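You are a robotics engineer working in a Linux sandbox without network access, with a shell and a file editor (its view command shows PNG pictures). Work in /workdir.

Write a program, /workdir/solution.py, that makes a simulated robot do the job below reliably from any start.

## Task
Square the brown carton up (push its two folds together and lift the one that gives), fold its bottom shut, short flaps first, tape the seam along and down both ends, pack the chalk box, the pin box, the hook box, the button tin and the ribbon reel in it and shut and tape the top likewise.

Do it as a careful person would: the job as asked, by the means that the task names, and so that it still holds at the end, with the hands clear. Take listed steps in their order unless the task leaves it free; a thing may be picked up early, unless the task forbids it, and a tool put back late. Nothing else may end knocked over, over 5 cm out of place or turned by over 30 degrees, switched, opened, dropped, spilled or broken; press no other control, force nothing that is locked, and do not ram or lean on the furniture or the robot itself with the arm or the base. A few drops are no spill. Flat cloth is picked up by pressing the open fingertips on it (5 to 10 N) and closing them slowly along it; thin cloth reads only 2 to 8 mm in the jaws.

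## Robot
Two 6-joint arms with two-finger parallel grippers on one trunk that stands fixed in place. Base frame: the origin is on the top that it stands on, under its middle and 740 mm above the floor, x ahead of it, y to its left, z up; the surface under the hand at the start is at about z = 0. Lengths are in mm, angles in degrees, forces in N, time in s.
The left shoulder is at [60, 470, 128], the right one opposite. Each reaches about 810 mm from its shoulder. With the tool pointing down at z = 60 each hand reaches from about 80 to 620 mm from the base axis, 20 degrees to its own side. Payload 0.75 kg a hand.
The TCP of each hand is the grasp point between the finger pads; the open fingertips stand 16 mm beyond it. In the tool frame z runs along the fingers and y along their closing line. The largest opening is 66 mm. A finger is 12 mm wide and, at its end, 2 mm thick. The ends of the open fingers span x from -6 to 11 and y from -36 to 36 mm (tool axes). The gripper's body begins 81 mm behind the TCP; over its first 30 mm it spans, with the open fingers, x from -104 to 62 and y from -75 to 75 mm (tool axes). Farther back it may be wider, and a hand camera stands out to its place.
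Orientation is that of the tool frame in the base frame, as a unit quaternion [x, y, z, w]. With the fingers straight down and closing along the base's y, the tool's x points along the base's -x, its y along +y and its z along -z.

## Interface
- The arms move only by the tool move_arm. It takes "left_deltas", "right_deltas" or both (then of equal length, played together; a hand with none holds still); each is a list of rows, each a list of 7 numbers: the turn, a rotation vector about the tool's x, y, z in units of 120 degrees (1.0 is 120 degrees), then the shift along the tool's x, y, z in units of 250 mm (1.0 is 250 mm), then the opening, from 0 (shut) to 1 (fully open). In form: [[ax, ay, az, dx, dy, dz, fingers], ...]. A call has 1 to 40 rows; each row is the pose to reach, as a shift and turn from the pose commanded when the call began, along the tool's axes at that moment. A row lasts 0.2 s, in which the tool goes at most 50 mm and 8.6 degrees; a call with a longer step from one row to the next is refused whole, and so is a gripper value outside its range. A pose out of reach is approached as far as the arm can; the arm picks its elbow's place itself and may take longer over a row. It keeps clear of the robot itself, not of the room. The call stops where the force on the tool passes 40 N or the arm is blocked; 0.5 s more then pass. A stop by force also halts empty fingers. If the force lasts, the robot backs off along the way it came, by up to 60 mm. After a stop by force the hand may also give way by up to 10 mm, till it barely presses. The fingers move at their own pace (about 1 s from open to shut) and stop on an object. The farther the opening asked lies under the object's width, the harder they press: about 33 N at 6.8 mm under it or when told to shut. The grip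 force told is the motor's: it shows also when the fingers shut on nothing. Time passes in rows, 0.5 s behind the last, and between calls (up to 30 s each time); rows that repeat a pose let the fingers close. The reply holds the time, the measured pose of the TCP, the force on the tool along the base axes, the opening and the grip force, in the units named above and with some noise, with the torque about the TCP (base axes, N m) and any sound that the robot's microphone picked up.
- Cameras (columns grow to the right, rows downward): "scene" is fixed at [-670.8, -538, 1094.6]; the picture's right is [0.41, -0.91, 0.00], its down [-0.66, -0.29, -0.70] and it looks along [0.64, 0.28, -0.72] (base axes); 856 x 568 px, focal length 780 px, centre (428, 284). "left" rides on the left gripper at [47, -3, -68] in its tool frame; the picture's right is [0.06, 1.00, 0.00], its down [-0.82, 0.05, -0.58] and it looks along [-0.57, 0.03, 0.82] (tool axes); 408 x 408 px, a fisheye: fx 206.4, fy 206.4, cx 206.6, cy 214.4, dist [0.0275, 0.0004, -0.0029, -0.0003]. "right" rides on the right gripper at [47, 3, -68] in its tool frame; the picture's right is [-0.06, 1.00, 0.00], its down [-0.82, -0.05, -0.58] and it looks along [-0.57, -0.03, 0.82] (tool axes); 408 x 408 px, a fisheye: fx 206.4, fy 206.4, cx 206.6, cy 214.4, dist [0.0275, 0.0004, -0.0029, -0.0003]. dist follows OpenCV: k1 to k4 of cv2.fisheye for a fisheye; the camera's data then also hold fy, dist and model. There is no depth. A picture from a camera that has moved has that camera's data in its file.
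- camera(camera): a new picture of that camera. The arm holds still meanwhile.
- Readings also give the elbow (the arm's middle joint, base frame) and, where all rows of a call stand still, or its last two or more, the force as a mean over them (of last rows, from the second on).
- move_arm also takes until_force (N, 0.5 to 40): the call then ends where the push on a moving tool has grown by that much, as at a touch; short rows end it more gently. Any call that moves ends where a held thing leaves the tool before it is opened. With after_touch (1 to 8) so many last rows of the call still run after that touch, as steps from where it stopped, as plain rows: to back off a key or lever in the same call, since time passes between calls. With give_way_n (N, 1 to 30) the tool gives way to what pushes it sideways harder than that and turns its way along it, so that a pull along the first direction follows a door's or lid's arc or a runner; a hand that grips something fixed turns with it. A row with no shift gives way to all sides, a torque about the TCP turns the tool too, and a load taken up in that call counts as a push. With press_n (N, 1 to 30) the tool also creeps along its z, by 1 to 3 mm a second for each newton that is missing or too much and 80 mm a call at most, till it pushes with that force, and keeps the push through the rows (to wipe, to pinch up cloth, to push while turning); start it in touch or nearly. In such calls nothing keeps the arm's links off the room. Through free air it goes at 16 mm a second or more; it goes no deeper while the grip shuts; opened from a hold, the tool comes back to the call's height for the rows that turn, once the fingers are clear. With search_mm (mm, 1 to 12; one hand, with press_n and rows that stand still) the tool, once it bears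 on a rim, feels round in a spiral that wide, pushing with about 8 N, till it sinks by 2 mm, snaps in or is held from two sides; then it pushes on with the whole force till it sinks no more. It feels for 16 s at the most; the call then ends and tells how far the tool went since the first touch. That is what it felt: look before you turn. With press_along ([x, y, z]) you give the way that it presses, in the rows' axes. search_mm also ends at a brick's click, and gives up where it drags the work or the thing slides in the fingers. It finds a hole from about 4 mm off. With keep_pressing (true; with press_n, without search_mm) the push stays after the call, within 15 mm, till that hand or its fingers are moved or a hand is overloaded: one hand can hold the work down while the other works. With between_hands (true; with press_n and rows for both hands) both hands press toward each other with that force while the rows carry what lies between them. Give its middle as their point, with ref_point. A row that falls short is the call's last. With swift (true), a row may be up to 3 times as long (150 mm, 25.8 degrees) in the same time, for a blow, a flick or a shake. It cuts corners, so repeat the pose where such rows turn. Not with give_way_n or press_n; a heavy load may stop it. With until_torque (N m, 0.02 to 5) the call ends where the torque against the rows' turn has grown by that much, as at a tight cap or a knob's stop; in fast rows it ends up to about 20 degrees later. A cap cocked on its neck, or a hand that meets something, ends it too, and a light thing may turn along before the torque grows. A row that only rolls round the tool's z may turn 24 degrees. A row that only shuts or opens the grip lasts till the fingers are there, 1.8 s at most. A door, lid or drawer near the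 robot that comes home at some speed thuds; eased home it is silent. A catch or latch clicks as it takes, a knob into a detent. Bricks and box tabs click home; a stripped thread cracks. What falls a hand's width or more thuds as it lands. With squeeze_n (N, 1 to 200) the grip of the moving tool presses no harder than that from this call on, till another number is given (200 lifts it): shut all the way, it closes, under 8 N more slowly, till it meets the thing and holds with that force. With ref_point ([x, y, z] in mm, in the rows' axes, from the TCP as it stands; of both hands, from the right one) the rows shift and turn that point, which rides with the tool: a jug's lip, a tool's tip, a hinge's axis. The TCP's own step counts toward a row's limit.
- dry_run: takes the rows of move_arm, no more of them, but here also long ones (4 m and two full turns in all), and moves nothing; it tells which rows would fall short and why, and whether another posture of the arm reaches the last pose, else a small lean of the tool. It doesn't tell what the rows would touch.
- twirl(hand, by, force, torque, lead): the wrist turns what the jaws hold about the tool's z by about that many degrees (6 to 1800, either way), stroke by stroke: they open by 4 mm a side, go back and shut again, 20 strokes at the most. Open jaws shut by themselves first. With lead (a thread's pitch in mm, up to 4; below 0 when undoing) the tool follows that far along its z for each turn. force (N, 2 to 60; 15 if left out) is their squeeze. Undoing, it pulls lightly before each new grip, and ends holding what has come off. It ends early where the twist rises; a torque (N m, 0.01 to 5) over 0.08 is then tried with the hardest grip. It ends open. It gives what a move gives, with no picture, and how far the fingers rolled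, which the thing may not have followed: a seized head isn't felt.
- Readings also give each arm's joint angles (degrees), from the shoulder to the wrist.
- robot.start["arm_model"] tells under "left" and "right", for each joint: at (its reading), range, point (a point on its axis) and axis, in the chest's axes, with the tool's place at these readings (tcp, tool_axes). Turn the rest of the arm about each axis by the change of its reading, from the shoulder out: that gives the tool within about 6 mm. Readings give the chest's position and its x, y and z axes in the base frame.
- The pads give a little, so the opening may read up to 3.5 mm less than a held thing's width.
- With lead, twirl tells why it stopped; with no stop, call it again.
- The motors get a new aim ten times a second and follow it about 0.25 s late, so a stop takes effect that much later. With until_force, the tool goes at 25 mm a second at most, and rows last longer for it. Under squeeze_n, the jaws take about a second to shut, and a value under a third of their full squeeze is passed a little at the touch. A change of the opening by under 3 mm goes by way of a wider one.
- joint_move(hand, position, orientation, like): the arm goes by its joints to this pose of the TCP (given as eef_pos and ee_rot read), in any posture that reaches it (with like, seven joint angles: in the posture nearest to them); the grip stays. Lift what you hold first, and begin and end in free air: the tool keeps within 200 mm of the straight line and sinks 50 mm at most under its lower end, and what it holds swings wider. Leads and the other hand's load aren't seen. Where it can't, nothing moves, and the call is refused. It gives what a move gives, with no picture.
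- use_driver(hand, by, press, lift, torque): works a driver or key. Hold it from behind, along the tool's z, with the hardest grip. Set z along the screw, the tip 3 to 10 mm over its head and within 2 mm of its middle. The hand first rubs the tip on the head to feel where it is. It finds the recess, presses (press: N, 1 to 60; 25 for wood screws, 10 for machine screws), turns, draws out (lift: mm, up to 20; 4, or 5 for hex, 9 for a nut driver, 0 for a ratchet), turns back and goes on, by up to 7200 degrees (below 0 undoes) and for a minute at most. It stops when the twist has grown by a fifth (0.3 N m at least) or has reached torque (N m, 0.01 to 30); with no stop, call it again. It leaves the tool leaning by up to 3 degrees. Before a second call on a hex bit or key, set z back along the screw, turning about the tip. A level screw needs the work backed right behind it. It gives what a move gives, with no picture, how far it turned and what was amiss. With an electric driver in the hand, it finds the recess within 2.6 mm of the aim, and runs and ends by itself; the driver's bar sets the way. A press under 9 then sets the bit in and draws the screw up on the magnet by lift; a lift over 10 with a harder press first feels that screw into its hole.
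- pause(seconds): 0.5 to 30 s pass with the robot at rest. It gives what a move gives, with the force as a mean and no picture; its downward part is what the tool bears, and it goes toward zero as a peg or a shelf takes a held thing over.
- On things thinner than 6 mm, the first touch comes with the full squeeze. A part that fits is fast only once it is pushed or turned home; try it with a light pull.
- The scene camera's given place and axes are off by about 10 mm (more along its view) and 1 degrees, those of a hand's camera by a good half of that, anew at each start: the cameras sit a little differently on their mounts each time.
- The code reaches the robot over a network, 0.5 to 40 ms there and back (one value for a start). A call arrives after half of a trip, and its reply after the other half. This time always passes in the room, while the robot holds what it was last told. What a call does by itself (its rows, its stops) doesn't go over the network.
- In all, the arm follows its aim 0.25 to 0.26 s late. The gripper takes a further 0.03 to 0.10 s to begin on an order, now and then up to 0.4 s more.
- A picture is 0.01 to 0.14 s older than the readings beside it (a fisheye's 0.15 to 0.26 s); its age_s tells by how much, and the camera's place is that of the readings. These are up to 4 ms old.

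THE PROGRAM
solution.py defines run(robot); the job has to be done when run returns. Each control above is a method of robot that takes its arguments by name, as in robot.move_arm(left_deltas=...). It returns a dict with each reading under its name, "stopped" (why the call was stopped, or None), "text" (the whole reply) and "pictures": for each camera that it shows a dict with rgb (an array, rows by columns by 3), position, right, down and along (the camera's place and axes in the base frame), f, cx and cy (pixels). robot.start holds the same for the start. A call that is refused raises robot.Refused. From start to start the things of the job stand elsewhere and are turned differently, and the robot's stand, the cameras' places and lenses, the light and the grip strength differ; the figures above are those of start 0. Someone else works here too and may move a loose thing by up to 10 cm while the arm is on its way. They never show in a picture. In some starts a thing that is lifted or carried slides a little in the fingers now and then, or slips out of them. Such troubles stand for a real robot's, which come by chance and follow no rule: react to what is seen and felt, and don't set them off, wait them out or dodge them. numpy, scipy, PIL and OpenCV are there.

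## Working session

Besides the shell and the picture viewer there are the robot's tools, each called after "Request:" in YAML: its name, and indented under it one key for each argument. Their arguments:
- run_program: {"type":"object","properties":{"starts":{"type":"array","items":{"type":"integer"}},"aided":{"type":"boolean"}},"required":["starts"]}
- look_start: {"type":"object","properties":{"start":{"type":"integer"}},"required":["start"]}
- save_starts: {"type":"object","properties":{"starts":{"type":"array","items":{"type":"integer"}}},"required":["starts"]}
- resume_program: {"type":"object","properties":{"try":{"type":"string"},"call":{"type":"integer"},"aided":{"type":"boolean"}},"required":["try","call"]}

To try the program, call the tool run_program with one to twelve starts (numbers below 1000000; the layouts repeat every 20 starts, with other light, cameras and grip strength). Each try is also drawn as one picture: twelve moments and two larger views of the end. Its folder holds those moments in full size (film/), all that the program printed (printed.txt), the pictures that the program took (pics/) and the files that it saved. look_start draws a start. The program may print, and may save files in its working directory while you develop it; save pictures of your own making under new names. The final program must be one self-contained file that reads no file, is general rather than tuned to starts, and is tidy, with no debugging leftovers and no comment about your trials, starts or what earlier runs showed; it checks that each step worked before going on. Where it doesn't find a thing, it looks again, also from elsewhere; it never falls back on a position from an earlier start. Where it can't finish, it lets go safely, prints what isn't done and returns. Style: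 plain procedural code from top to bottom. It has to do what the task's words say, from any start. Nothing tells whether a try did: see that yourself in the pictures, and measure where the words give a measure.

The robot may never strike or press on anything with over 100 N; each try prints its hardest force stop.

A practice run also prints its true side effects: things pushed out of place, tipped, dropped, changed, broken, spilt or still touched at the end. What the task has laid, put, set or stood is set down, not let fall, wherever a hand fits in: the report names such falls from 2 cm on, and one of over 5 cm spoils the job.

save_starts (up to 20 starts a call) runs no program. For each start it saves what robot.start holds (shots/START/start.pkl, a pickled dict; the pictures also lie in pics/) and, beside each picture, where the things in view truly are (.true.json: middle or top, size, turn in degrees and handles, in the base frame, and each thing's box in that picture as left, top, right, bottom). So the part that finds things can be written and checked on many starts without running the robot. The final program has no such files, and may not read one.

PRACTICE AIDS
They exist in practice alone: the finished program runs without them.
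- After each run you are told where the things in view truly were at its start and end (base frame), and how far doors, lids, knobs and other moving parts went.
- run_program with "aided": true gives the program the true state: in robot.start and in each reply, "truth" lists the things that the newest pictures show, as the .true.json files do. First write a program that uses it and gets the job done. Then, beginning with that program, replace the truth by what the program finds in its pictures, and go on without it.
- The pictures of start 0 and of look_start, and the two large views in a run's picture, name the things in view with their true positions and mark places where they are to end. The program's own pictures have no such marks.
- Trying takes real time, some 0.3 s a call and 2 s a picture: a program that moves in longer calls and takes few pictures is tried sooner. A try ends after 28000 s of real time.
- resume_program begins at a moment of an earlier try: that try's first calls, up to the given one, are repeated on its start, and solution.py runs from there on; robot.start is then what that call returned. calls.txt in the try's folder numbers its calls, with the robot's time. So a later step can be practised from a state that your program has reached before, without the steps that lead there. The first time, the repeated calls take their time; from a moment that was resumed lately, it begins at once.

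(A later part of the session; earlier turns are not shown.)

```bash
cd /workdir && cat src/p2.py
```

```text
# ---------------------------------------------------------------- finding a shape in pictures

View = namedtuple('View', 'p R hand focal centre dist hsv shades hidden')
Paint = namedtuple('Paint', 'hue spread saturation pale', defaults=[False])
Fit = namedtuple('Fit', 'pose values match')


def view_of(shot, hand):
    """A hand camera's picture, white-balanced on its grey parts. The black robot hides what is behind it."""
    rgb = cv2.GaussianBlur(shot['rgb'].astype(np.float32), (0, 0), 0.7)
    top = rgb.max(axis=2)
    grey = rgb[(rgb.min(axis=2) > 0.78 * top) & (top > 70) & (top < 252)]
    white = np.median(grey, axis=0) if len(grey) > 500 else np.full(3, 150, np.float32)
    rgb *= 1 + (white.mean() / white - 1) * np.clip((258 - top[..., None]) / 20, 0, 1)
    light = rgb.mean(axis=2, keepdims=True)
    hsv = cv2.cvtColor(rgb, cv2.COLOR_RGB2HSV)
    black = (top < 75) & (np.ptp(rgb, axis=2) < 9 + 0.2 * top)
    return View(*camera_pose(shot), hand, np.array([shot['f'], shot['fy']]), np.array([shot['cx'], shot['cy']]), shot['dist'], hsv,
                np.dstack([(rgb - light) / (light + 25), 0.6 * np.log(light + 25)]),
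                cv2.morphologyEx(black.astype(np.float32), cv2.MORPH_OPEN, np.ones((5, 5))))


def corrected(view, error):
    """The camera where it truly stands, given the errors of its arm."""
    mount = rig.mount[view.hand]
    R = view.R @ mount.R.T
    tool = bent(view.hand, Pose(view.p - R @ mount.p, R), error[:6])
    return view._replace(p=local(tool, *(mount.p + error[9:])), R=tool.R @ turn_by(error[6:9]) @ mount.R)


def fisheye(view, angle):
    return angle * np.polyval([*view.dist[::-1], 1], angle ** 2)


def project(view, points):
    ray = (points - view.p) @ view.R
    aside = np.hypot(ray[..., 0], ray[..., 1]) + 1e-9
    return view.centre + view.focal * ray[..., :2] * (fisheye(view, np.arctan2(aside, ray[..., 2])) / aside)[..., None]


def improved(misfit, change, doubt, weight, blur):
    """One robust least-squares step for unknowns that are each doubted by so much. Also returns the misfit that remains."""
    gaps = misfit(change)
    slopes = np.array([(misfit(change + nudged) - gaps) * 100 for nudged in np.diag(doubt / 100)]).T
    step = np.zeros(len(doubt))
    for _ in range(6):
        trust = weight / (1 + ((gaps + slopes @ step) / blur) ** 2) ** 2 / max(1, blur / 2) ** 2
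        step = -np.linalg.solve(slopes.T * trust @ slopes + np.eye(len(doubt)), slopes.T * trust @ gaps + change / doubt)
    return change + step * doubt, gaps + slopes @ step


def sample(image, pixels, outside=0.):
    flat = pixels.reshape(-1, pixels.shape[-2], 2).astype(np.float32)
    parts = [cv2.remap(image, flat[first:first + 30000], None, cv2.INTER_LINEAR, borderValue=outside)
             for first in range(0, len(flat), 30000)]
    return np.concatenate(parts).reshape(pixels.shape[:-1] + image.shape[2:])


def painted(view, paint):
    """1 where a picture has that colour, 0 where it has another and 0.5 where it is hidden."""
    hue, saturation = view.hsv[..., 0], view.hsv[..., 1]
    share = (np.clip((paint.spread - np.abs(wrapped(hue - paint.hue))) / 4 + 0.5, 0, 1)
             * np.clip(3 * saturation / paint.saturation - 2, 0, 1))
    if paint.pale:
        share = np.maximum(share, np.clip(3 - saturation / 0.06, 0, 1))
    return np.where(view.hidden > 0, 0.5, share).astype(np.float32)


def rim_points(faces):
    """Points along the sides of convex faces, and the step from each to the next."""
    points, steps = [], []
    for face in faces:
        count = 40 // len(face)
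        sides = np.roll(face, -1, axis=0) - face
        points.append((face + sides * (np.arange(count)[:, None, None] + 0.5) / count).reshape(-1, 3))
        steps.append(np.tile(sides / count, (count, 1)))
    return np.vstack(points), np.vstack(steps)


def first_hit(faces, eye, points):
    """How far towards each point a line of sight meets the nearest face: 1 at the point, infinite for none."""
    nearest = np.full(len(points), np.inf)
    for face in faces:
        normal = np.cross(face[1] - face[0], face[2] - face[1])
        share = (face[0] - eye) @ normal / ((points - eye) @ normal + 1e-9)
        inward = np.cross(normal, np.roll(face, -1, axis=0) - face)
        inside = ((eye + share[:, None] * (points - eye)) @ inward.T >= (face * inward).sum(axis=1)).all(axis=1)
        nearest = np.where(inside & (share > 0), np.minimum(nearest, share), nearest)
    return nearest


def rims_from(eye, faces):
    """The rim points; across each a unit vector, outwards on the silhouette; which are visible, and which on the silhouette."""
    points, steps = rim_points(faces)
    across = np.cross(steps, points - eye)
    across /= np.linalg.norm(across, axis=1, keepdims=True) + 1e-9
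    distance = np.linalg.norm(points - eye, axis=1)
    visible = first_hit(faces, eye, points) > 1 - 4 / distance
    ahead, behind = (np.isfinite(first_hit(faces, eye, points + across * side * distance[:, None] / 150)) for side in (1, -1))
    return points, np.where(ahead[:, None], -across, across), visible, visible & (ahead != behind)


def posed(pose, faces):
    return [pose.p + np.asarray(face, float) @ pose.R.T for face in faces]


def search(views, faces, paint, near, reach, swivel, step=10):
    """Tries level shifts and turns of a pose for that colour inside the shape's silhouette and another outside."""
    offsets = np.arange(-reach, reach + 1, step)
    shifts = np.array([[x, y, 0.] for x in offsets for y in offsets])
    probes = []
    for view in views:
        points, outwards, _, silhouette = rims_from(view.p, posed(near, faces))
        points, outwards = points[silhouette], outwards[silhouette]
        inner = np.vstack([points - outwards * step * 0.8, (points + points.mean(axis=0)) / 2])
        probes.append((view, cv2.GaussianBlur(painted(view, paint), (0, 0), 2), inner - near.p, points + outwards * step - near.p))
    best = (-np.inf, near)
    for angle in np.arange(-swivel, swivel + 1, 6):
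        R = turn(Z, angle)
        score = np.mean([sign * sample(mask, project(view, near.p + shifts[:, None] + part @ R.T), 0.5).mean(axis=1)
                         for view, mask, inner, outer in probes for sign, part in ((2, inner), (-2, outer))], axis=0)
        if score.max() > best[0]:
            best = (score.max(), Pose(near.p + shifts[score.argmax()], R @ near.R))
    return best[1]


def edges_near(view, mask, faces, blur):
    """For each rim point: the pixel of the likeliest edge across it, that direction, the edge's strength, and its weight."""
    points, across, visible, silhouette = rims_from(view.p, faces)
    pixels = project(view, points)
    along = project(view, points + rim_points(faces)[1] * 0.1) - pixels
    spacing = np.linalg.norm(along, axis=1, keepdims=True) + 1e-9
    normal = along[:, ::-1] * [1, -1] / spacing
    normal *= np.sign(((project(view, points + across) - pixels) * normal).sum(axis=1, keepdims=True))
    offsets = np.arange(-2.5 * blur - 3, 2.5 * blur + 3.1, 0.5)
    lines = pixels[:, None] + normal[:, None] * offsets[:, None]
    shades, colour = sample(view.shades, lines), sample(mask, lines)
    strength = np.linalg.norm(shades[:, 8:-4] - shades[:, 4:-8], axis=2)
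    strength = strength / (strength + 0.1)
    strength[silhouette] *= np.clip(0.4 + 0.8 * (colour[:, :-12] - colour[:, 12:]), 0.1, 1.2)[silhouette]
    hidden = cv2.dilate(sample(view.hidden, lines, 1.), np.ones((1, 13)))[:, 6:-6]
    score = strength * (hidden < 0.3) * np.exp(-0.5 * (offsets[6:-6] / blur) ** 2)
    peak = (strength >= cv2.dilate(strength, np.ones((1, 5)))) * score
    best = peak.argmax(axis=1)
    weight = (silhouette if blur > 5 else visible) * (hidden[:, hidden.shape[1] // 2] < 0.3) * np.minimum(1, 2 * spacing[:, 0])
    rows = np.arange(len(points))
    return lines[rows, best + 6], normal, peak[rows, best], weight


def refine(views, shape, paint, near, values=(), doubt=(), blurs=(9, 6, 4, 3, 2, 1.5, 1.5)):
    """Lays a shape's rims on the pictures' edges by its level pose and its own values. The match is the share that fits."""
    def state(change):
        return Pose(near.p + level(change), turn(Z, change[2]) @ near.R), np.add(values, change[3:])

    def faces(change):
        pose, own = state(change)
        return posed(pose, shape(*own))

    def misfit(change):
        points = rim_points(faces(change))[0]
        return ((np.concatenate([project(view, points) for view in views]) - targets) * normals).sum(axis=1)

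    masks = [painted(view, paint) for view in views]
    change = np.zeros(3 + len(values))
    for blur in blurs:
        found = [edges_near(view, mask, faces(change), blur) for view, mask in zip(views, masks)]
        targets, normals, strength, weight = map(np.concatenate, zip(*found))
        change, gaps = improved(misfit, change, np.array([40., 40., 20., *doubt]), weight * strength, blur)
    return Fit(*state(change), weight @ ((strength > 0.2) & (np.abs(gaps) < 1.5)) / (weight.sum() + 5))


def colour_patch(views, paint, near, reach):
    """The middle of the best lone patch of a colour, about as big as a fist, on the level of a point."""
    offsets = np.arange(-reach - 80, reach + 81, 4.)
    grid = near + X * offsets[:, None, None] + Y * offsets[None, :, None]
    shares = np.array([sample(painted(view, paint), project(view, grid), 0.5) for view in views])
    share = (shares * (shares != 0.5)).sum(axis=0) / ((shares != 0.5).sum(axis=0) + 0.2)
    score = (cv2.GaussianBlur(share, (0, 0), 4) - 1.5 * cv2.GaussianBlur(share, (0, 0), 10))[20:-20, 20:-20]
    return grid[20:-20, 20:-20][np.unravel_index(score.argmax(), score.shape)]


# ---------------------------------------------------------------- measuring the arms' errors

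# joint angles from which the hand cameras see the bench and the room, with the wrists turned every way
SURVEY = [(5, 5, 60, 35, 110, 20), (20, -10, 75, 25, 100, 45), (30, -15, 90, 40, 70, 60), (40, 10, 60, 0, 118, 140),
          (45, 15, 50, 20, 118, 70), (50, -10, 80, 0, 90, 0), (55, -10, 90, -40, 65, -30), (55, -5, 70, -30, 100, -70),
          (60, 10, 60, 10, 112, -40), (35, 5, 55, -20, 115, -40)]
ARM_DOUBT = np.array([0.7, 0.5, 0.5, 2.3, 1.8, 2., 0.5, 0.5, 0.5, 4., 4., 7.])


def look(hand):
    return corrected(view_of(rig.robot.camera(camera=hand)['pictures'][hand], hand), rig.error[hand])


def landmarks(view):
    """The picture's distinctive spots: their directions in the camera's axes and their descriptions."""
    grey = np.clip((view.shades[..., 3] - 1.95) * 175, 0, 255).astype(np.uint8)
    clear = (cv2.dilate(view.hidden, np.ones((7, 7))) == 0).astype(np.uint8)
    spots, marks = cv2.SIFT_create(700, contrastThreshold=0.02, enable_precise_upscale=True).detectAndCompute(grey, clear)
    flat = (np.array([spot.pt for spot in spots]) - view.centre) / view.focal
    radius, angles = np.linalg.norm(flat, axis=1) + 1e-9, np.linspace(0, 1.6, 400)
    angle = np.interp(radius, fisheye(view, angles), angles)
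    return np.column_stack([flat * (np.sin(angle) / radius)[:, None], np.cos(angle)]), np.sqrt(marks / marks.sum(axis=1, keepdims=True))


def shared_landmarks(views):
    """For each spot that shows in two pictures: the numbers of the pictures, and its direction in each."""
    found = [landmarks(view) for view in views]
    pairs, directions = [], []
    for i, j in combinations(range(len(views)), 2):
        (rays, marks), (other_rays, other_marks) = found[i], found[j]
        one, other, baseline = rays @ views[i].R.T, other_rays @ views[j].R.T, unit(views[j].p - views[i].p)
        plane = np.cross(baseline, one)
        may_meet = ((np.abs(plane @ other.T) < 0.2 * np.linalg.norm(plane, axis=1, keepdims=True))
                    & ((one @ baseline)[:, None] > other @ baseline - 0.2) & (one @ other.T > 0))
        unlike = np.sqrt(np.abs(2 - 2 * may_meet * (marks @ other_marks.T)))
        best, (least, second) = unlike.argmin(axis=1), np.partition(unlike, 1, axis=1)[:, :2].T
        sure = (least < np.minimum(0.75 * second, 0.45)) & (unlike.argmin(axis=0)[best] == np.arange(len(best)))
        pairs += [(i, j)] * sure.sum()
        directions += zip(rays[sure], other_rays[best[sure]])
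    return np.array(pairs), np.array(directions)


def arm_errors(views):
    """The errors under which the lines of sight to shared spots meet, and how many of them then do."""
    pairs, directions = shared_landmarks(views)

    def misfit(change):
        cameras = [corrected(view, change[:12] if view.hand == LEFT else change[12:]) for view in views]
        places, axes = np.array([camera.p for camera in cameras])[pairs], np.array([camera.R for camera in cameras])[pairs]
        rays = np.einsum('nvij,nvj->nvi', axes, directions)
        planes = np.cross((places[:, 1] - places[:, 0])[:, None], rays)
        return views[0].focal[0] * (planes[:, 0] * rays[:, 1]).sum(axis=1) / np.linalg.norm(planes, axis=(1, 2))

    change = np.zeros(24)
    for blur in (20, 12, 8, 5, 3, 2, 1.5, 1, 0.7, 0.7):
        change, gaps = improved(misfit, change, np.tile(ARM_DOUBT, 2), 0.6, blur)
    return {LEFT: change[:12], RIGHT: change[12:]}, np.abs(gaps) < 1


def calibrate():
    """Finds the errors of the joints and camera mounts from a look round."""
    nudge(RIGHT, Z * (345 - rig.aim[RIGHT].p[2]))
    views = []
    for change in (0, [-4, 0, 0, 5, -8, -15]):
        for q in SURVEY:
            swing(**{hand: pose_for(hand, np.add(q, change)) for hand in SHOULDER}, hold=2)
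            views += [look(hand) for hand in SHOULDER]
        errors, met = arm_errors(views)
        if met.sum() > 1000 and met.mean() > 0.5:
            rig.error = errors
            rig.aim = {hand: bent(hand, pose, errors[hand][:6]) for hand, pose in rig.aim.items()}
            return
    raise Trouble('the pictures do not tell where the hands truly are')


# ---------------------------------------------------------------- the things

HALF_LENGTH, HALF_WIDTH, FLAP = 114., 79., 75.  # the carton from outside
BOTTOM_UP, UPRIGHT = 121., 48.  # height of the walls' middle
SHORT_CREASE, LONG_CREASE, LID = 41.5, 45.5, 49.  # above the walls' middle
UP, SHUT = (0, 0, 0, 0), (88, 88, 92, 92)  # angles of the left, right, far and near flap
FLAP_STATES = [UP, (-40, -40, 0, 0), (-40, -40, 92, 92), (50, 50, 92, 92), SHUT]
BOARD = np.array([135., 100., 12.])  # half length, half width, height
GUN_HEIGHT = 29.
GUN_GRIP = 50.  # ahead of the handle's middle; a drooping gun then comes to rest with its handle under the hand's bracket
HUB, ROLLER = np.array([131., 26.5, 0.]), np.array([236., -34., GUN_HEIGHT])  # from the middle of the gun's handle
BROWN, RED, GUN_COLOURS = Paint(33, 14, 0.2), Paint(0, 15, 0.25), Paint(18, 30, 0.6)
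Item = namedtuple('Item', 'length width height round paint')
ITEMS = {'chalk box': Item(62., 55., 28., False, Paint(52, 10, 0.2)), 'button tin': Item(56., 56., 28., True, RED),
         'hook box': Item(60., 45., 25., False, Paint(145, 30, 0.15)), 'ribbon reel': Item(56., 56., 28., True, Paint(322, 17, 0.2, pale=True)),
         'pin box': Item(66., 42., 22., False, Paint(215, 25, 0.2))}


def oblong(first, last, half_width, *heights):
    return [np.array([[first, -half_width, z], [last, -half_width, z], [last, half_width, z], [first, half_width, z]]) for z in heights]


def disc(centre, radius, *heights):
    return [np.array([[centre[0] + radius * cos(angle), centre[1] + radius * sin(angle), z] for angle in range(0, 360, 18)])
            for z in heights]


def board_shape():
    return oblong(-BOARD[0], BOARD[0], BOARD[1], 0, BOARD[2])


def item_shape(size):
    if size.round:
        return disc(Z, size.width / 2, 0, size.height)
    return oblong(-size.length / 2, size.length / 2, size.width / 2, 0, size.height)


def gun_shape(neck=70):
    """The red hub and handle, then the roll of tape."""
    return disc(HUB, 37.3, 54.3) + oblong(-60, neck, 11, 20, 38) + disc(HUB, 53.5, 4, 54)


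def sleeve_shape(angle):
    """The carton lying on a long wall, its short walls at an angle to it."""
    lean = 150 * np.array([cos(angle), 0, sin(angle)]) + Z * 4
    ends = np.array([[-112., 0, 2], [112., 0, 2]])
    ring = [ends[0], ends[1], ends[1] + lean, ends[0] + lean, ends[0]]
    return [np.array([one - Y * 119, other - Y * 119, other + Y * 119, one + Y * 119]) for one, other in zip(ring, ring[1:])]


def carton_shape(middle, shear, left, right, far, near):
    """The standing carton with its upper flaps at these angles: 0 is upright and 90 shut."""
    across = np.array([sin(shear), cos(shear), 0])
    faces = []
    for out, along, crease, angle in ((across * 78, X * 113, LONG_CREASE, left), (-across * 78, X * 113, LONG_CREASE, right),
                                      (X * 113, across * 78, SHORT_CREASE, far), (-X * 113, across * 78, SHORT_CREASE, near)):
        top, inwards = out + Z * (middle + crease + 1), -unit(out - unit(along) * (out @ unit(along)))
        faces.append(np.array([out - along, out + along, top + along, top - along]))
        tip, along = top + (FLAP + 1) * (Z * cos(angle) + inwards * sin(angle)), along - unit(along) * 4
        faces.append(np.array([top - along, top + along, tip + along, tip - along]))
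    return faces


def fit_board(views, near, reach, swivel):
    return refine(views, board_shape, BROWN, search(views, board_shape(), BROWN, near, reach, swivel))


def fit_item(views, name, near, reach):
    """Finds it by its colour, which its sides may lack in the shade."""
    size = ITEMS[name]
    shape, colour = item_shape(size), size.paint._replace(pale=False)
    starts = [Pose(colour_patch(views, colour, near.p + Z * size.height, reach) - Z * size.height, near.R)]
    if not size.round:
        found = [search(views, faces, colour, starts[0], 16, 90, 4) for faces in (shape, shape[1:])]
        starts = [Pose(pose.p, turn(Z, angle) @ pose.R) for pose in found for angle in (0, 90)]
    return max((refine(views, lambda: shape, size.paint, pose, blurs=(5, 4, 3, 2, 1.5, 1.5)) for pose in starts), key=lambda fit: fit.match)


def fit_sleeve(views, near, reach, swivel, angles):
    return max((refine(views, sleeve_shape, BROWN, search(views, sleeve_shape(angle), BROWN, near, reach, swivel), [angle], [angle / 8])
                for angle in angles), key=lambda fit: fit.match)


def fit_carton(views, near, reach, swivel, middle, flaps):
    def shape(*values):
        return carton_shape(middle, *values)

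    return max((refine(views, shape, BROWN, search(views, shape(shear, *flaps), BROWN, near, reach, swivel), [shear, *flaps], [4, 10, 10, 10, 10])
                for shear in ((0, -12, 12) if flaps[2] < 45 else (0,))), key=lambda fit: fit.match)


def flap_angle(views, fit, middle, flap):
    """A flap's fitted angle, or quite another if its free rims clearly lie on edges only there."""
    masks, rims = [painted(view, BROWN) for view in views], 80 * flap + 40 + np.flatnonzero(np.arange(40) % 4)

    def support(angle):
        faces = posed(fit.pose, carton_shape(middle, *np.where(np.arange(5) == flap + 1, angle, fit.values)))
        strength, weight = np.hstack([np.array(edges_near(view, mask, faces, 1.5)[2:])[:, rims] for view, mask in zip(views, masks)])
        return (strength @ weight + 2) / (weight.sum() + 8)

    fitted = fit.values[flap + 1]
    if support(fitted) > 0.43:
        return fitted
    other = max(range(-66, 130, 3), key=support)
    return other if support(other) > max(0.42, support(fitted) + 0.13) else fitted


def fit_gun(views, near, reach, swivel):
    pose = search(views, gun_shape()[:3], RED, near, reach, 2 * swivel)
    return refine(views, gun_shape, RED, search(views, gun_shape()[:3], RED, pose, 12, 6, 4), blurs=(4, 3, 3, 2, 2, 1.5, 1.5))


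def gun_grasp(gun):
    ahead = gun.R[:, 0]
    return Pose(local(gun, GUN_GRIP, 0, GUN_HEIGHT), slanted(ahead, 39, ahead))


def fit_grip(view, tool):
    """The held gun's pose in the tool's frame. It may have drooped round the fingertips, or slid between them."""
    lying = placed(0, 0, 0)
    grasp = gun_grasp(lying)

    def drooped(angle, rise):
        return Pose(grasp.p + Z * rise - turn(Y, angle) @ grasp.p, turn(Y, angle))

    view = view._replace(**chained(grasp, inverse(tool), view)._asdict())
    best = max((refine([view], lambda *own: posed(drooped(*own), gun_shape(100)), GUN_COLOURS, lying, [angle, 0], [8, 4],
                       (20, 14, 9, 6, 4, 3, 2, 2)) for angle in (0, 7, 14)), key=lambda fit: fit.match)
    return best._replace(pose=chained(inverse(grasp), best.pose, drooped(*best.values)))


# ---------------------------------------------------------------- looking

def viewpoint(hand, target, distance, slant, aside=0, camera_side=None):
    """A tool pose that looks at a point, slanted away from the shoulder as near to the wish as the arm allows, and from aside."""
    back = unit(level(SHOULDER[hand] - target))
    ahead = np.cross(Z, back) * MIRROR[hand]
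    poses = []
    for change in sorted(range(-40, 41, 5), key=abs):
        R = pointing(-Z - back * tan(slant + change) - ahead * tan(aside), back if camera_side is None else camera_side)
        poses.append(Pose(target - R[:, 2] * distance, R))
    return max(poses, key=lambda pose: min(joint_room(hand, pose), 9))


def look_from(**poses):
    for hand in poses:
        rig.opening[hand] = FULL_OPENING
    swing(**poses, hold=2)
    return [look(hand) for hand in poses]


def see(name, take, fit, near, sure=True):
    """Fits a thing to pictures taken of its likely place. Where it isn't there, it searches widely and looks from elsewhere."""
    for aside in (0, 10, -8, 16, 4):
        views = take(near, aside)
        found = fit(views, near, 40, 18) if sure else None
        if not sure or found.match < 0.65:
            wide = fit(views, near, 150, 60 if sure else 90)
            found = wide if not sure or wide.match > found.match + 0.1 else found
        if found.match > 0.5 and apart(found.pose, near)[0] < 70:
            return found, views
        if found.match > 0.4:
            near, sure = found.pose, True
    raise Trouble(f'the {name} is not to be seen')


def look_down_on(place, aside, distance=300):
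    """Two pictures by the left hand, as a shiny top may glare in one."""
    return (look_from(left=viewpoint(LEFT, place.p, distance, -10, aside))
            + look_from(left=viewpoint(LEFT, place.p, distance, 10, aside + 15, X + Y)))


def on_board(board, point):
    return (np.abs((point - board.p) @ board.R)[:2] < BOARD[:2]).all()


def item_fitter(name, board):
    def fit(views, place, reach, swivel=0):
        item = fit_item(views, name, Pose(level(place.p) + Z * BOARD[2], place.R), reach)
        return item if on_board(board, item.pose.p) else fit_item(views, name, shifted(item.pose, -Z * BOARD[2]), 20)
    return fit


def see_item(name, near, board):
    return see(name, lambda place, aside: look_down_on(place, aside, 220), item_fitter(name, board), near)[0].pose


def see_goods(near, names, sure=True):
    """The board, and the named items on or beside it."""
    found, views = see('board', look_down_on, fit_board, near, sure)
    board, items = alike(found.pose, near), {}
    for name in names:
        found = item_fitter(name, board)(views, board, 240)
        items[name] = found.pose if found.match > 0.5 else see_item(name, found.pose if found.match > 0.3 else board, board)
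    return board, items


def see_sleeve(near, angles, sure=True):
    """The lying carton, and the angle to which it is open."""
    def take(place, aside):
        spot = local(place, 60, 0, 70 * sin(angles[0]))
        return look_from(right=viewpoint(RIGHT, spot, 310, 0, aside, -X))

    found, _ = see('carton', take, lambda *where: fit_sleeve(*where, angles), near, sure)
    return found.pose, found.values[0]


def see_carton(near, middle, flaps, hands=(LEFT, RIGHT)):
    """The standing carton, and the angles of its flaps, which need not be the expected ones."""
    def take(place, aside):
        return look_from(**{hand: viewpoint(hand, local(place, z=middle + 40), 280, 30, aside + 10) for hand in hands})

    def fit(*where):
        expected = fit_carton(*where, middle, flaps)
        others = [fit_carton(*where, middle, state) for state in FLAP_STATES if expected.match < 0.55]
        return max([expected] + others, key=lambda one: one.match)

    found, views = see('carton', take, fit, near)
    in_sight = 4 if found.values[2] < 40 else 2
    return found.pose, np.array([flap_angle(views, found, middle, flap) for flap in range(in_sight)] + list(SHUT[in_sight:]))


def see_gun(near, sure=True):
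    def take(place, aside):
        return look_from(right=viewpoint(RIGHT, local(place, 100), 270, 0, aside))

    return see('tape gun', take, fit_gun, near, sure)[0].pose


def see_grip(known=None):
    """The held gun's pose in the tool's frame."""
    for _ in range(3):
        found = fit_grip(look(RIGHT), pose_of(RIGHT))
        if found.match > 0.55:
            return found.pose
        if known and width_of(RIGHT) > 15:
            return known
        nudge(RIGHT, Z * 15, hold=2)
    raise Trouble('the tape gun is not in the hand')


def lies_in(box, name):
    """Whether an item's colour shows inside the carton."""
    view, = look_from(left=Pose(local(box, 0, 10, 215), slanted(-box.R[:, 1], 8, box.R[:, 1])))
    grid = box.p + np.array([[x, y, 55] for x in range(-104, 105, 4) for y in range(-72, 73, 4)]) @ box.R.T
    return (sample(painted(view, ITEMS[name].paint._replace(pale=False)), project(view, grid)) > 0.7).sum() > 15


def end_views(box, middle):
    """The far end as the left hand sees it, and the near end as the right one does."""
    far = Pose(local(box, 185, 95, middle + 90), slanted(-Y, 10, unit(Y + 0.5 * X)))
    near = Pose(local(box, -225, -85, middle + 90), slanted(Y, 10, -unit(Y + 0.5 * X)))
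    swing(left=shifted(far, Z * 90 - X * 40 + Y * 40), right=shifted(near, Z * 90 + X * 60 - Y * 50))
    views = look_from(left=far, right=near)
    swing(left=shifted(far, Z * 90 - X * 40 + Y * 40), right=shifted(near, Z * 90 + X * 60 - Y * 50))
    return views
```

```bash
cd /workdir && sed -n 1,420p src/p3.py
```

```text
# ---------------------------------------------------------------- sliding things about

WORK = placed(200, -20, 15)  # where both hands reach the carton and the tape gun passes the camera pole
STATIONS = [(x, y) for x in range(130, 251, 15) for y in range(180, 331, 15)]  # for the board, left of the carton


def drag(ways, force):
    """Presses the fingertips of one or both hands on a thing and slides it along their ways. It takes two hands to turn it."""
    swing(**{hand: shifted(way[0], Z * 70) for hand, way in ways.items()})
    move(**{hand: shifted(way[0], Z * 20) for hand, way in ways.items()})
    settle(*ways)
    for hand in ways:
        touch(hand, -Z, 45)
    give = {hand: Z * (rig.aim[hand].p[2] - way[0].p[2]) for hand, way in ways.items()}
    push = dict.fromkeys(ways, 0.)
    paths = {hand: ways[hand][:1] * 3 + path + path[-1:] * 2 for hand, path in in_steps(ways, 30, 6).items()}
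    for step in range(1, min(map(len, paths.values())) * (max(offset[2] for offset in give.values()) < 14)):
        for hand, path in paths.items():
            push[hand] += np.clip(force - force_on(hand)[2], -10, 10) * 0.8
            give[hand] += 0.7 * level(path[step - 1].p - pose_of(hand).p) * (step > 2)
        if not move(**{hand: shifted(path[step], give[hand] - Z * push[hand] * softness(hand, path[step].p))
                       for hand, path in paths.items()}, mm=11, deg=3, may_stop=True):
            break
    move(**{hand: [Pose(pose_of(hand).p + Z * rise, rig.aim[hand].R) for rise in (5, 70)] for hand in ways})


def fingers_on(hand, pose, spot, side):
    """Fingertips on a spot of a thing with the camera towards one of its sides; they slant where that helps the arm."""
    point, side = local(pose, *spot), pose.R @ side
    inward = level(SHOULDER[hand] - point)
    slant = np.interp(np.linalg.norm(inward), [170, 300, 500, 600], [22, 0, 0, -18]) * (side @ unit(inward))
    return tips_at(point, slanted(side, slant, side))


def slide(hand, spot, side, way, opening, force):
    """Drags a thing by one spot through a list of its poses."""
    rig.opening[hand] = opening
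    drag({hand: [fingers_on(hand, pose, spot, side) for pose in way]}, force)


def towards_shoulder(hand, pose, spot):
    return pose.R.T @ unit(level(SHOULDER[hand] - local(pose, *spot)))


def gap_to(name, item, points):
    """Level distance of points from an item's outline."""
    size = ITEMS[name]
    offset = ((points - item.p) @ item.R)[..., :2]
    if size.round:
        return np.linalg.norm(offset, axis=-1) - size.width / 2
    beyond = np.abs(offset) - [size.length / 2, size.width / 2]
    return np.linalg.norm(np.maximum(beyond, 0), axis=-1) + np.minimum(beyond.max(axis=-1), 0)


def flap_room(pose, box):
    """How far the hand's body is from the open carton."""
    return (np.abs((pose.p + HAND_CORNERS @ pose.R.T - box.p) @ box.R) - [HALF_LENGTH, 140, 168]).max(axis=1).min()


def free_spot(board, items, way, box):
    """A place on the board with room for two fingertips, from which a pull does not turn it; and the camera's side."""
    travel = board.R.T @ (way[-1].p - board.p)

    def worth(spot):
        tips = spot + np.outer([-32, 32], X)
        room = [(BOARD[:2] - np.abs(tips[:, :2])).min() + 10, 24]
        room += [gap_to(name, item, board.p + tips @ board.R.T).min() for name, item in items.items()]
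        return min(room) - 0.001 * abs(np.cross(spot, travel)[2]) - 0.01 * np.linalg.norm(spot[:2])

    def arm_room(spot, side):
        poses = [fingers_on(LEFT, pose, spot, side) for pose in way]
        room = [min(2 * joint_room(LEFT, shifted(pose, Z * 70)) - 6, base_room(LEFT, pose)) for pose in poses]
        return min(0, *room, *[0.5 * flap_room(pose, box) - 5 for pose in poses if box]) + 0.5 * board.R[:, 1] @ (Y - X) * side[1]

    spots = sorted((np.array([x, y, BOARD[2]]) for x in range(-100, 101, 10) for y in range(-70, 71, 5)), key=worth)
    return max(((spot, side) for spot in spots[-150:] for side in (Y, -Y)), key=lambda choice: worth(choice[0]) + arm_room(*choice))


def carried(items, board, place):
    """Where the items come to lie when the board is moved."""
    R = place.R @ board.R.T
    return {name: Pose(place.p + R @ (item.p - board.p), R @ item.R) if item.p[2] > 0 else item for name, item in items.items()}


def outline(pose, first, last, half_width):
    corners = [local(pose, x, y * half_width) for x, y in ((first, -1), (last, -1), (last, 1), (first, 1), (first, -1))]
    return np.vstack([np.linspace(*side, 12) for side in zip(corners, corners[1:])])


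def board_room(board, items, taken):
    """The board's least clearance from the points taken, the pole, the left arm's base and the back of the table."""
    beyond = np.abs((np.vstack([taken, [[48, 0, 0], [34, 34, 0], [0, 48, 0]]]) - board.p) @ board.R)[:, :2] - BOARD[:2]
    edge = outline(board, -BOARD[0], BOARD[0], BOARD[1])
    room = [beyond.max(axis=1).min(), (np.interp(edge[:, 1], [190, 260], [375, 320]) - edge[:, 0]).min()]
    return min(room + [gap_to(name, item, SHOULDER[LEFT]) - 95 for name, item in items.items()])


def slide_board(board, items, worth, enough, stations, box=None):
    """Slides the board to where it is worth most, till it is worth enough; returns it and the items as they then lie."""
    for attempt in range(5):
        places = [placed(x, y, yaw_of(board)) for x, y in stations]
        if worth(board, items) > enough:
            return board, items
        goal = max(places, key=lambda place: worth(place, carried(items, board, place)) - 0.02 * apart(place, board)[0])
        if worth(board, items) > worth(goal, carried(items, board, goal)) - 4 - 3 * attempt:
            return board, items
        way = [board, goal]
        if apart(board, goal)[0] > 150:
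            low = min(way, key=lambda pose: pose.p[1])
            way.insert(1, placed(min(low.p[0], 215), max(low.p[1], 110), yaw_of(board)))
        tried(slide, LEFT, *free_spot(board, items, way, box), way, 62, 16)
        board, items = see_goods(goal, items)
    raise Trouble('the board does not slide to its place')


def clear_board(board, items):
    """Makes room for squaring the carton up."""
    taken = np.vstack([outline(SQUARING, -140, 260, 122), outline(WORK, -HALF_LENGTH, HALF_LENGTH, HALF_WIDTH + 30)])
    under_hand = outline(SQUARING, -285, -235, 42)

    def worth(place, goods):
        return min(25, board_room(place, goods, taken), *[gap_to(name, item, under_hand).min() for name, item in goods.items()])

    return slide_board(board, items, worth, 8, STATIONS)[0]


def return_board(home, board):
    slide_board(*see_goods(board, []), lambda place, items: -apart(place, home)[0], -15, [home.p[:2]])


# ---------------------------------------------------------------- squaring up

SQUARING = placed(183, -45, -121)  # the wall that lies on the table, with the flat carton between pole and leaflet


def turning_grip(way):
    """The right hand's way on the flat carton: as far from the left fold as the arm's base, the pole and the leaflet allow."""
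    def poses(x, y):
        return [tips_at(local(pose, x, y, 13), SQUARING.R @ slanted(X, 3, X)) for pose in way]

    def worth(spot):
        room = [min(base_room(RIGHT, pose) - 15, pose.p[0] - 70, 215 - pose.p[0]) for pose in poses(*spot)]
        return spot[0] + 10 * min(0, *room)

    return poses(*max(((x, y) for x in range(60, 221, 20) for y in range(-80, 81, 20) if x > 130 or abs(y) > 50), key=worth))


def bring_sleeve(sleeve):
    """Slides the flat carton, whose x runs from its left fold to its right one, to where it is squared up."""
    for attempt in range(5):
        distance, angle = apart(sleeve, SQUARING)
        if distance < 9 + 2 * attempt and angle < 4 + attempt:
            return sleeve
        if sleeve.p[1] < -230:
            way = [sleeve, placed(70 + 0.4 * sleeve.p[0], -205, yaw_of(sleeve))]
            spot = [-35, 0, 12]
            tried(slide, RIGHT, spot, towards_shoulder(RIGHT, sleeve, spot), way, FULL_OPENING, 10)
        else:
            way = [sleeve, SQUARING]
            if sleeve.p[1] < -140:
                way.insert(1, placed(148, -130, (yaw_of(sleeve) + 3 * yaw_of(SQUARING)) / 4))
            rig.opening.update(left=0, right=0)
            tried(drag, {LEFT: [tips_at(local(pose, -90, 5, 9), SQUARING.R @ slanted(X, 33, -X)) for pose in way],
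                         RIGHT: turning_grip(way)}, 10)
            nudge(LEFT, Z * 80 + Y * 130)
        sleeve, _ = see_sleeve(way[-1], [2])
    raise Trouble('the flat carton does not slide to its place')


def squeeze_folds(u, start, force):
    """The right hand pushes the carton against the left one, keeping its height and line, till it bears with a force."""
    backstop = pose_of(LEFT).p
    for _ in range(24):
        off = start.p - pose_of(RIGHT).p
        push = force_on(RIGHT) @ u
        if push > force or off @ u > 65:
            return push > force
        given, backstop = level(backstop - pose_of(LEFT).p), pose_of(LEFT).p
        move(left=shifted(rig.aim[LEFT], given * 2 + u * 1.5 * (push > 5)),
             right=shifted(rig.aim[RIGHT], -u * (3 if push > 5 else 6) + (off - u * (off @ u)) * 0.8), mm=5)
    return False


def lift_fold(force):
    """Lifts the right fold round the left one, keeping up the squeeze, till it gives; else lays it down again."""
    span, way_back = np.linalg.norm(tips_of(RIGHT) - tips_of(LEFT)), []
    for _ in range(16):
        line = tips_of(RIGHT) - tips_of(LEFT)
        if np.linalg.norm(line) < span - 7:
            return True
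        along = unit(line)
        way_back.insert(0, Pose(pose_of(RIGHT).p - along * 6, rig.aim[RIGHT].R))
        nudge(RIGHT, unit(Z - along * along[2]) * 12 - along * np.clip(force - force_on(RIGHT) @ along, -4, 4) * 0.7, mm=7)
    move(right=way_back, mm=15)
    return False


def open_sleeve(sleeve, angle, height):
    """Pushes the two folds together and lifts the right one till the walls stand about square. Returns their right hinge.

    A flat carton gives most readily where the right fingertip meets it at the height of the crease."""
    u, v = sleeve.R[:, 0], sleeve.R[:, 1]
    flat = angle < 8
    left = tips_at(local(sleeve, -126, -12), slanted(u, 42, -v))
    right = tips_at(local(sleeve, 132 + 151 * cos(angle), -12, 0 if flat else 151 * sin(angle) - 3), slanted(-u, 4, u))
    rig.opening.update(left=0, right=0)
    swing(left=shifted(left, Z * 100), right=shifted(right, Z * 100))
    move(left=shifted(left, Z * 25), right=shifted(right, Z * 25))
    settle(LEFT, RIGHT)
    touch(LEFT, -Z, 45)
    left = Pose(left.p + Z * (pose_of(LEFT).p[2] - 4 - left.p[2]), left.R)
    if flat:
        touch(RIGHT, -Z, 45)
        right = Pose(right.p + Z * (pose_of(RIGHT).p[2] + height - right.p[2]), right.R)
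    move(left=left, right=right, hold=1)
    settle(RIGHT)
    squeezed = squeeze_folds(u, right, 23 if flat else 5)
    fold = Pose(pose_of(RIGHT).p - level(pose_of(LEFT).p), right.R)
    if not squeezed or flat and not lift_fold(26):
        move(**{hand: [Pose(pose_of(hand).p + u * away + Z * rise, rig.aim[hand].R) for rise in (3, 100)]
                for hand, away in ((LEFT, -6), (RIGHT, 6))}, mm=20)
        raise Trouble('the fold does not give')
    backstop, reached = level(pose_of(LEFT).p), np.degrees(np.arcsin(min(1, tips_of(RIGHT)[2] / 150)))
    left = Pose(backstop + Z * left.p[2] + u * 6, left.R)
    for now in [step for step in (20, 30, 45, 60, 75) if step > reached + 5] + [84]:
        arc = 150 * (u * (cos(now) - cos(angle)) + Z * (sin(now) - sin(angle)))
        move(left=left, right=shifted(fold, backstop + arc - u * 6), mm=8, hold=1)
    return level(pose_of(LEFT).p) + u * 238


def overbend(hinge, u):
    """Leans the walls over as far as they go, so that they spring back to square. Returns the pose of the wall below."""
    R = slanted(u, 26, u)

    def at(angle, sink):
        return tips_at(hinge + 153 * (u * cos(angle) + Z * sin(angle)) + u * 6 - Z * (6 + sink), R)

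    move(right=[at(90, 0), at(97, 8)], deg=4, mm=8, hold=1)
    out = shifted(rig.aim[LEFT], Z * 40 - u * 30)
    move(left=[out, shifted(out, Z * 130 - u * 80)], mm=20)
    move(right=[at(105, 10), at(115, 10)], mm=8)
    for _ in range(3):
        if tips_of(RIGHT)[2] > 119:
            move(right=[at(angle, 10) for angle in (125, 135, 150) if at(angle, 10).p[2] < rig.aim[RIGHT].p[2]], mm=5, until_force=15)
    hinge = level(pose_of(RIGHT).p + R[:, 2] * 16) + u * 102
    wait(25)
    move(right=[at(angle, min(8, (angle - 110) / 2)) for angle in (130, 120, 110, 100, 88, 76)], mm=10)
    nudge(RIGHT, Z * 80 + u * 20)
    return placed(*(hinge - u * 112)[:2], heading(u))


def square_up():
    """Returns the pose of the wall that the opened carton lies on, and the angle of the walls."""
    sleeve, angle = see_sleeve(placed(150, -270, -100), [2], sure=False)
    for height in (7.5, 5, 9, 7, 3):
        if angle < 8:
            sleeve = bring_sleeve(sleeve)
        opened = tried(lambda: overbend(open_sleeve(sleeve, angle, height), sleeve.R[:, 0]))
        sleeve, angle = see_sleeve(opened or sleeve, [90, 55, 25, 2] if opened else [2, 25, 55, 90])
        if abs(angle - 92) < 16:
            return sleeve, angle
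    raise Trouble('the carton does not stay square')


def push_past_pole(sleeve, angle):
    """Pushes the opened carton along till the right hand can get at its bottom flaps."""
    for _ in range(3):
        u = sleeve.R[:, 0]
        travel = (sleeve.p[1] + 170) / -u[1]
        if travel - 150 * cos(angle) < 10:
            return sleeve, angle
        start = tips_at(local(sleeve, -134, 0, 30), slanted(u, 45, -u))
        rig.opening[LEFT] = FULL_OPENING
        swing(left=shifted(start, Z * 60 - u * 20))
        move(left=start)
        settle(LEFT)
        nudge(LEFT, u * (travel + 18), mm=12, hold=1)
        nudge(LEFT, Z * 110 + Y * 230 + X * 60)
        sleeve, angle = see_sleeve(shifted(sleeve, u * travel), [80])
    raise Trouble('the carton does not slide past the camera pole')


def stand_on_top(sleeve, angle):
    """Takes the lying carton by its upper bottom flap and stands it at the work place, bottom up."""
    centre = local(sleeve, 151 * cos(angle), 0, 151 * sin(angle) - 73)
    hold = np.array([np.clip(48 - 90 * cos(angle), 20, 40), -100., 77.])
    grip = pointing([-sin(35) * cos(12), cos(35) * cos(12), -sin(12)], X)
    grasp = Pose(centre + sleeve.R @ hold, sleeve.R @ grip)
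    before = shifted(grasp, grasp.R[:, 2] * -70)
    rig.opening[RIGHT] = FULL_OPENING
    swing(right=shifted(before, Z * 35 - Y * 45))
    move(right=before)
    settle(RIGHT)
    move(right=grasp, hold=1)
    set_jaws(RIGHT, 0, squeeze_n=200)
    if width_of(RIGHT) < 1:
        raise Trouble('the hand has not got the flap')
    swivel = wrapped(yaw_of(WORK) + 180 - yaw_of(sleeve))
    path = []
    for tipped, moved, turned in ((20, 0, 0), (45, 0, 0), (70, 0.3, 0), (90, 0.75, 0.2), (90, 1, 0.6), (90, 1, 1)):
        R = turn(Z, swivel * turned) @ sleeve.R @ turn(X, -tipped)
        point = level(centre) * (1 - moved) + WORK.p * moved + Z * (120 * sin(tipped) + 79 * cos(tipped) + 20)
        path.append(Pose(point + R @ hold, R @ turn(X, min(12, tipped / 5)) @ grip))
    move(right=path, mm=20, deg=6)
    settle(RIGHT)
    nudge(RIGHT, -Z * 20, mm=6, hold=1)
    set_jaws(RIGHT, 40)
    nudge(RIGHT, Z * 70)


def stand_up(sleeve, angle):
    for _ in range(3):
        tried(lambda: stand_on_top(*push_past_pole(sleeve, angle)))
        if tried(see_carton, WORK, BOTTOM_UP, UP):
            return
        sleeve, angle = see_sleeve(sleeve, [90, 70])
    raise Trouble('the carton does not stand')


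# ---------------------------------------------------------------- flaps

def on_both_sides(at, steps):
    """Poses for both hands; side is 1 for the left hand and -1 for the right one."""
    return {hand: [at(side, *np.atleast_1d(step)) for step in steps] for hand, side in ((LEFT, 1), (RIGHT, -1))}


def swing_both(at, step):
    swing(**{hand: way[0] for hand, way in on_both_sides(at, [step]).items()})


def spread_long_flaps(box, middle, last):
    """Bends them outwards, which makes room for the hands. Each open hand straddles a flap."""
    def at(side, angle, rise=0):
        out = box.R[:, 1] * side
        tip = (local(box, 0, 73 * side, middle + LONG_CREASE + rise)
               + 45 * (Z * cos(angle) + out * sin(angle)) + 3 * (Z * sin(angle) - out * cos(angle)))
        return tips_at(tip + 33 * (out * cos(10) - Z * sin(10)), slanted(-out, 10, box.R[:, 0]))

    rig.opening.update(left=FULL_OPENING, right=FULL_OPENING)
    swing_both(at, (-25, 70))
    move(**on_both_sides(at, [(-25, 50)]))
    settle(LEFT, RIGHT)
    move(**on_both_sides(at, [(-25, 5)]), mm=15)
    settle(LEFT, RIGHT)
    move(**on_both_sides(at, np.linspace(-10, last, 8)), mm=7, hold=1)
    wait(2)
    move(**on_both_sides(at, [last - 25, last - 50, (last - 65, 20), (last - 65, 80)]), mm=15)


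# fingertips on their way round a short flap: inwards from the crease, height over it, slant of the hand. At first the
# finger's back overhangs the flap's edge like a wedge, which presses the carton on the table.
SHORT_FLAP_ARC = [(-45, 54, -20), (-22, 50, -20), (0, 40, -20), (16, 30, -12), (32, 17, 2), (42, 2, 16), (43, -14, 16),
                  (34, -30, 10), (22, -40, 4)]


def fold_short_flaps(box, middle):
    """Both at once, and far down into the carton, so that they spring back level."""
    def at(side, inwards, height, slant):
        out, own = box.R[:, 0] * side, box.R[:, 1] * side
        return tips_at(local(box, (110 - inwards) * side, 0, middle + SHORT_CREASE + height),
                       pointing(-Z - out * tan(slant) - own * tan(19), own))

    rig.opening.update(left=0, right=0)
    swing_both(at, (-40, 115, -20))
    move(**on_both_sides(at, SHORT_FLAP_ARC[:1]))
    settle(LEFT, RIGHT)
    follow(**on_both_sides(at, SHORT_FLAP_ARC[1:]))
    wait(14)
    move(**on_both_sides(at, [(34, -25, 10), (44, 0, 14), (44, 40, 14), (30, 115, 0)]), mm=12)


def bring_to_work(box, middle, flaps):
    """Both hands pinch the spread long flaps and slide the carton to the work place. The left hand keeps its hold."""
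    def at(side, place, angles, back=0):
        out, angle = place.R[:, 1] * side, -angles[0 if side > 0 else 1]
        R = slanted(-out, 20, place.R[:, 0])
        return Pose(local(place, 0, 77 * side, middle + LONG_CREASE) + (Z * cos(angle) + out * sin(angle)) * 54 - R[:, 2] * back, R)

    def both(*where):
        return {LEFT: [at(1, *where)], RIGHT: [at(-1, *where)]}

    rig.opening.update(left=56, right=56)
    swing(at(1, box, flaps, 75), at(-1, box, flaps, 75))
    move(**both(box, flaps, 48))
    settle(LEFT, RIGHT)
    move(**both(box, flaps), mm=15)
    move(**both(box, (-20, -20)), mm=8, hold=1)
    settle(LEFT, RIGHT)
    rig.opening.update(left=0, right=0)
    play({hand: [rig.aim[hand]] for hand in SHOULDER}, hold=5, squeeze_n=200)
    follow(**{hand: way * 3 for hand, way in both(WORK, (-20, -20)).items()}, deg=3)
    let_go_of_flap(RIGHT)
    nudge(LEFT, -Z * 6)
    return WORK


def let_go_of_flap(hand):
    set_jaws(hand, 40)
    nudge(hand, rig.aim[hand].R[:, 2] * -70)


# a fingertip on its way round a long flap: distance from the seam, height over the crease, slant of the hand
LONG_FLAP_ARC = [(168, -5, 15), (148, 2, 18), (135, 22, 22), (112, 42, 27), (88, 54, 30), (64, 54, 33), (44, 42, 35),
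                 (35, 24, 35), (33, 10, 35), (33, -2, 35)]


def fold_long_flaps(box, middle):
    """One after the other. The right hand stays astride the edge, a finger on its flap and one backing the wall."""
    def at(side, across, height, slant):
        a, out = box.R[:, 0], box.R[:, 1] * side
        tip = local(box, 0, across * side, middle + LONG_CREASE + height)
        if side > 0:
            return tips_at(tip, slanted(-out, slant, out))
        R = turn(Z, -15) @ slanted(-out, slant + 10, -a)
        return tips_at(tip - R[:, 1] * 34, R)

    for hand, side in ((RIGHT, -1), (LEFT, 1)):
        if width_of(hand) < 12:
            let_go_of_flap(hand)
        rig.opening[hand] = FULL_OPENING
```

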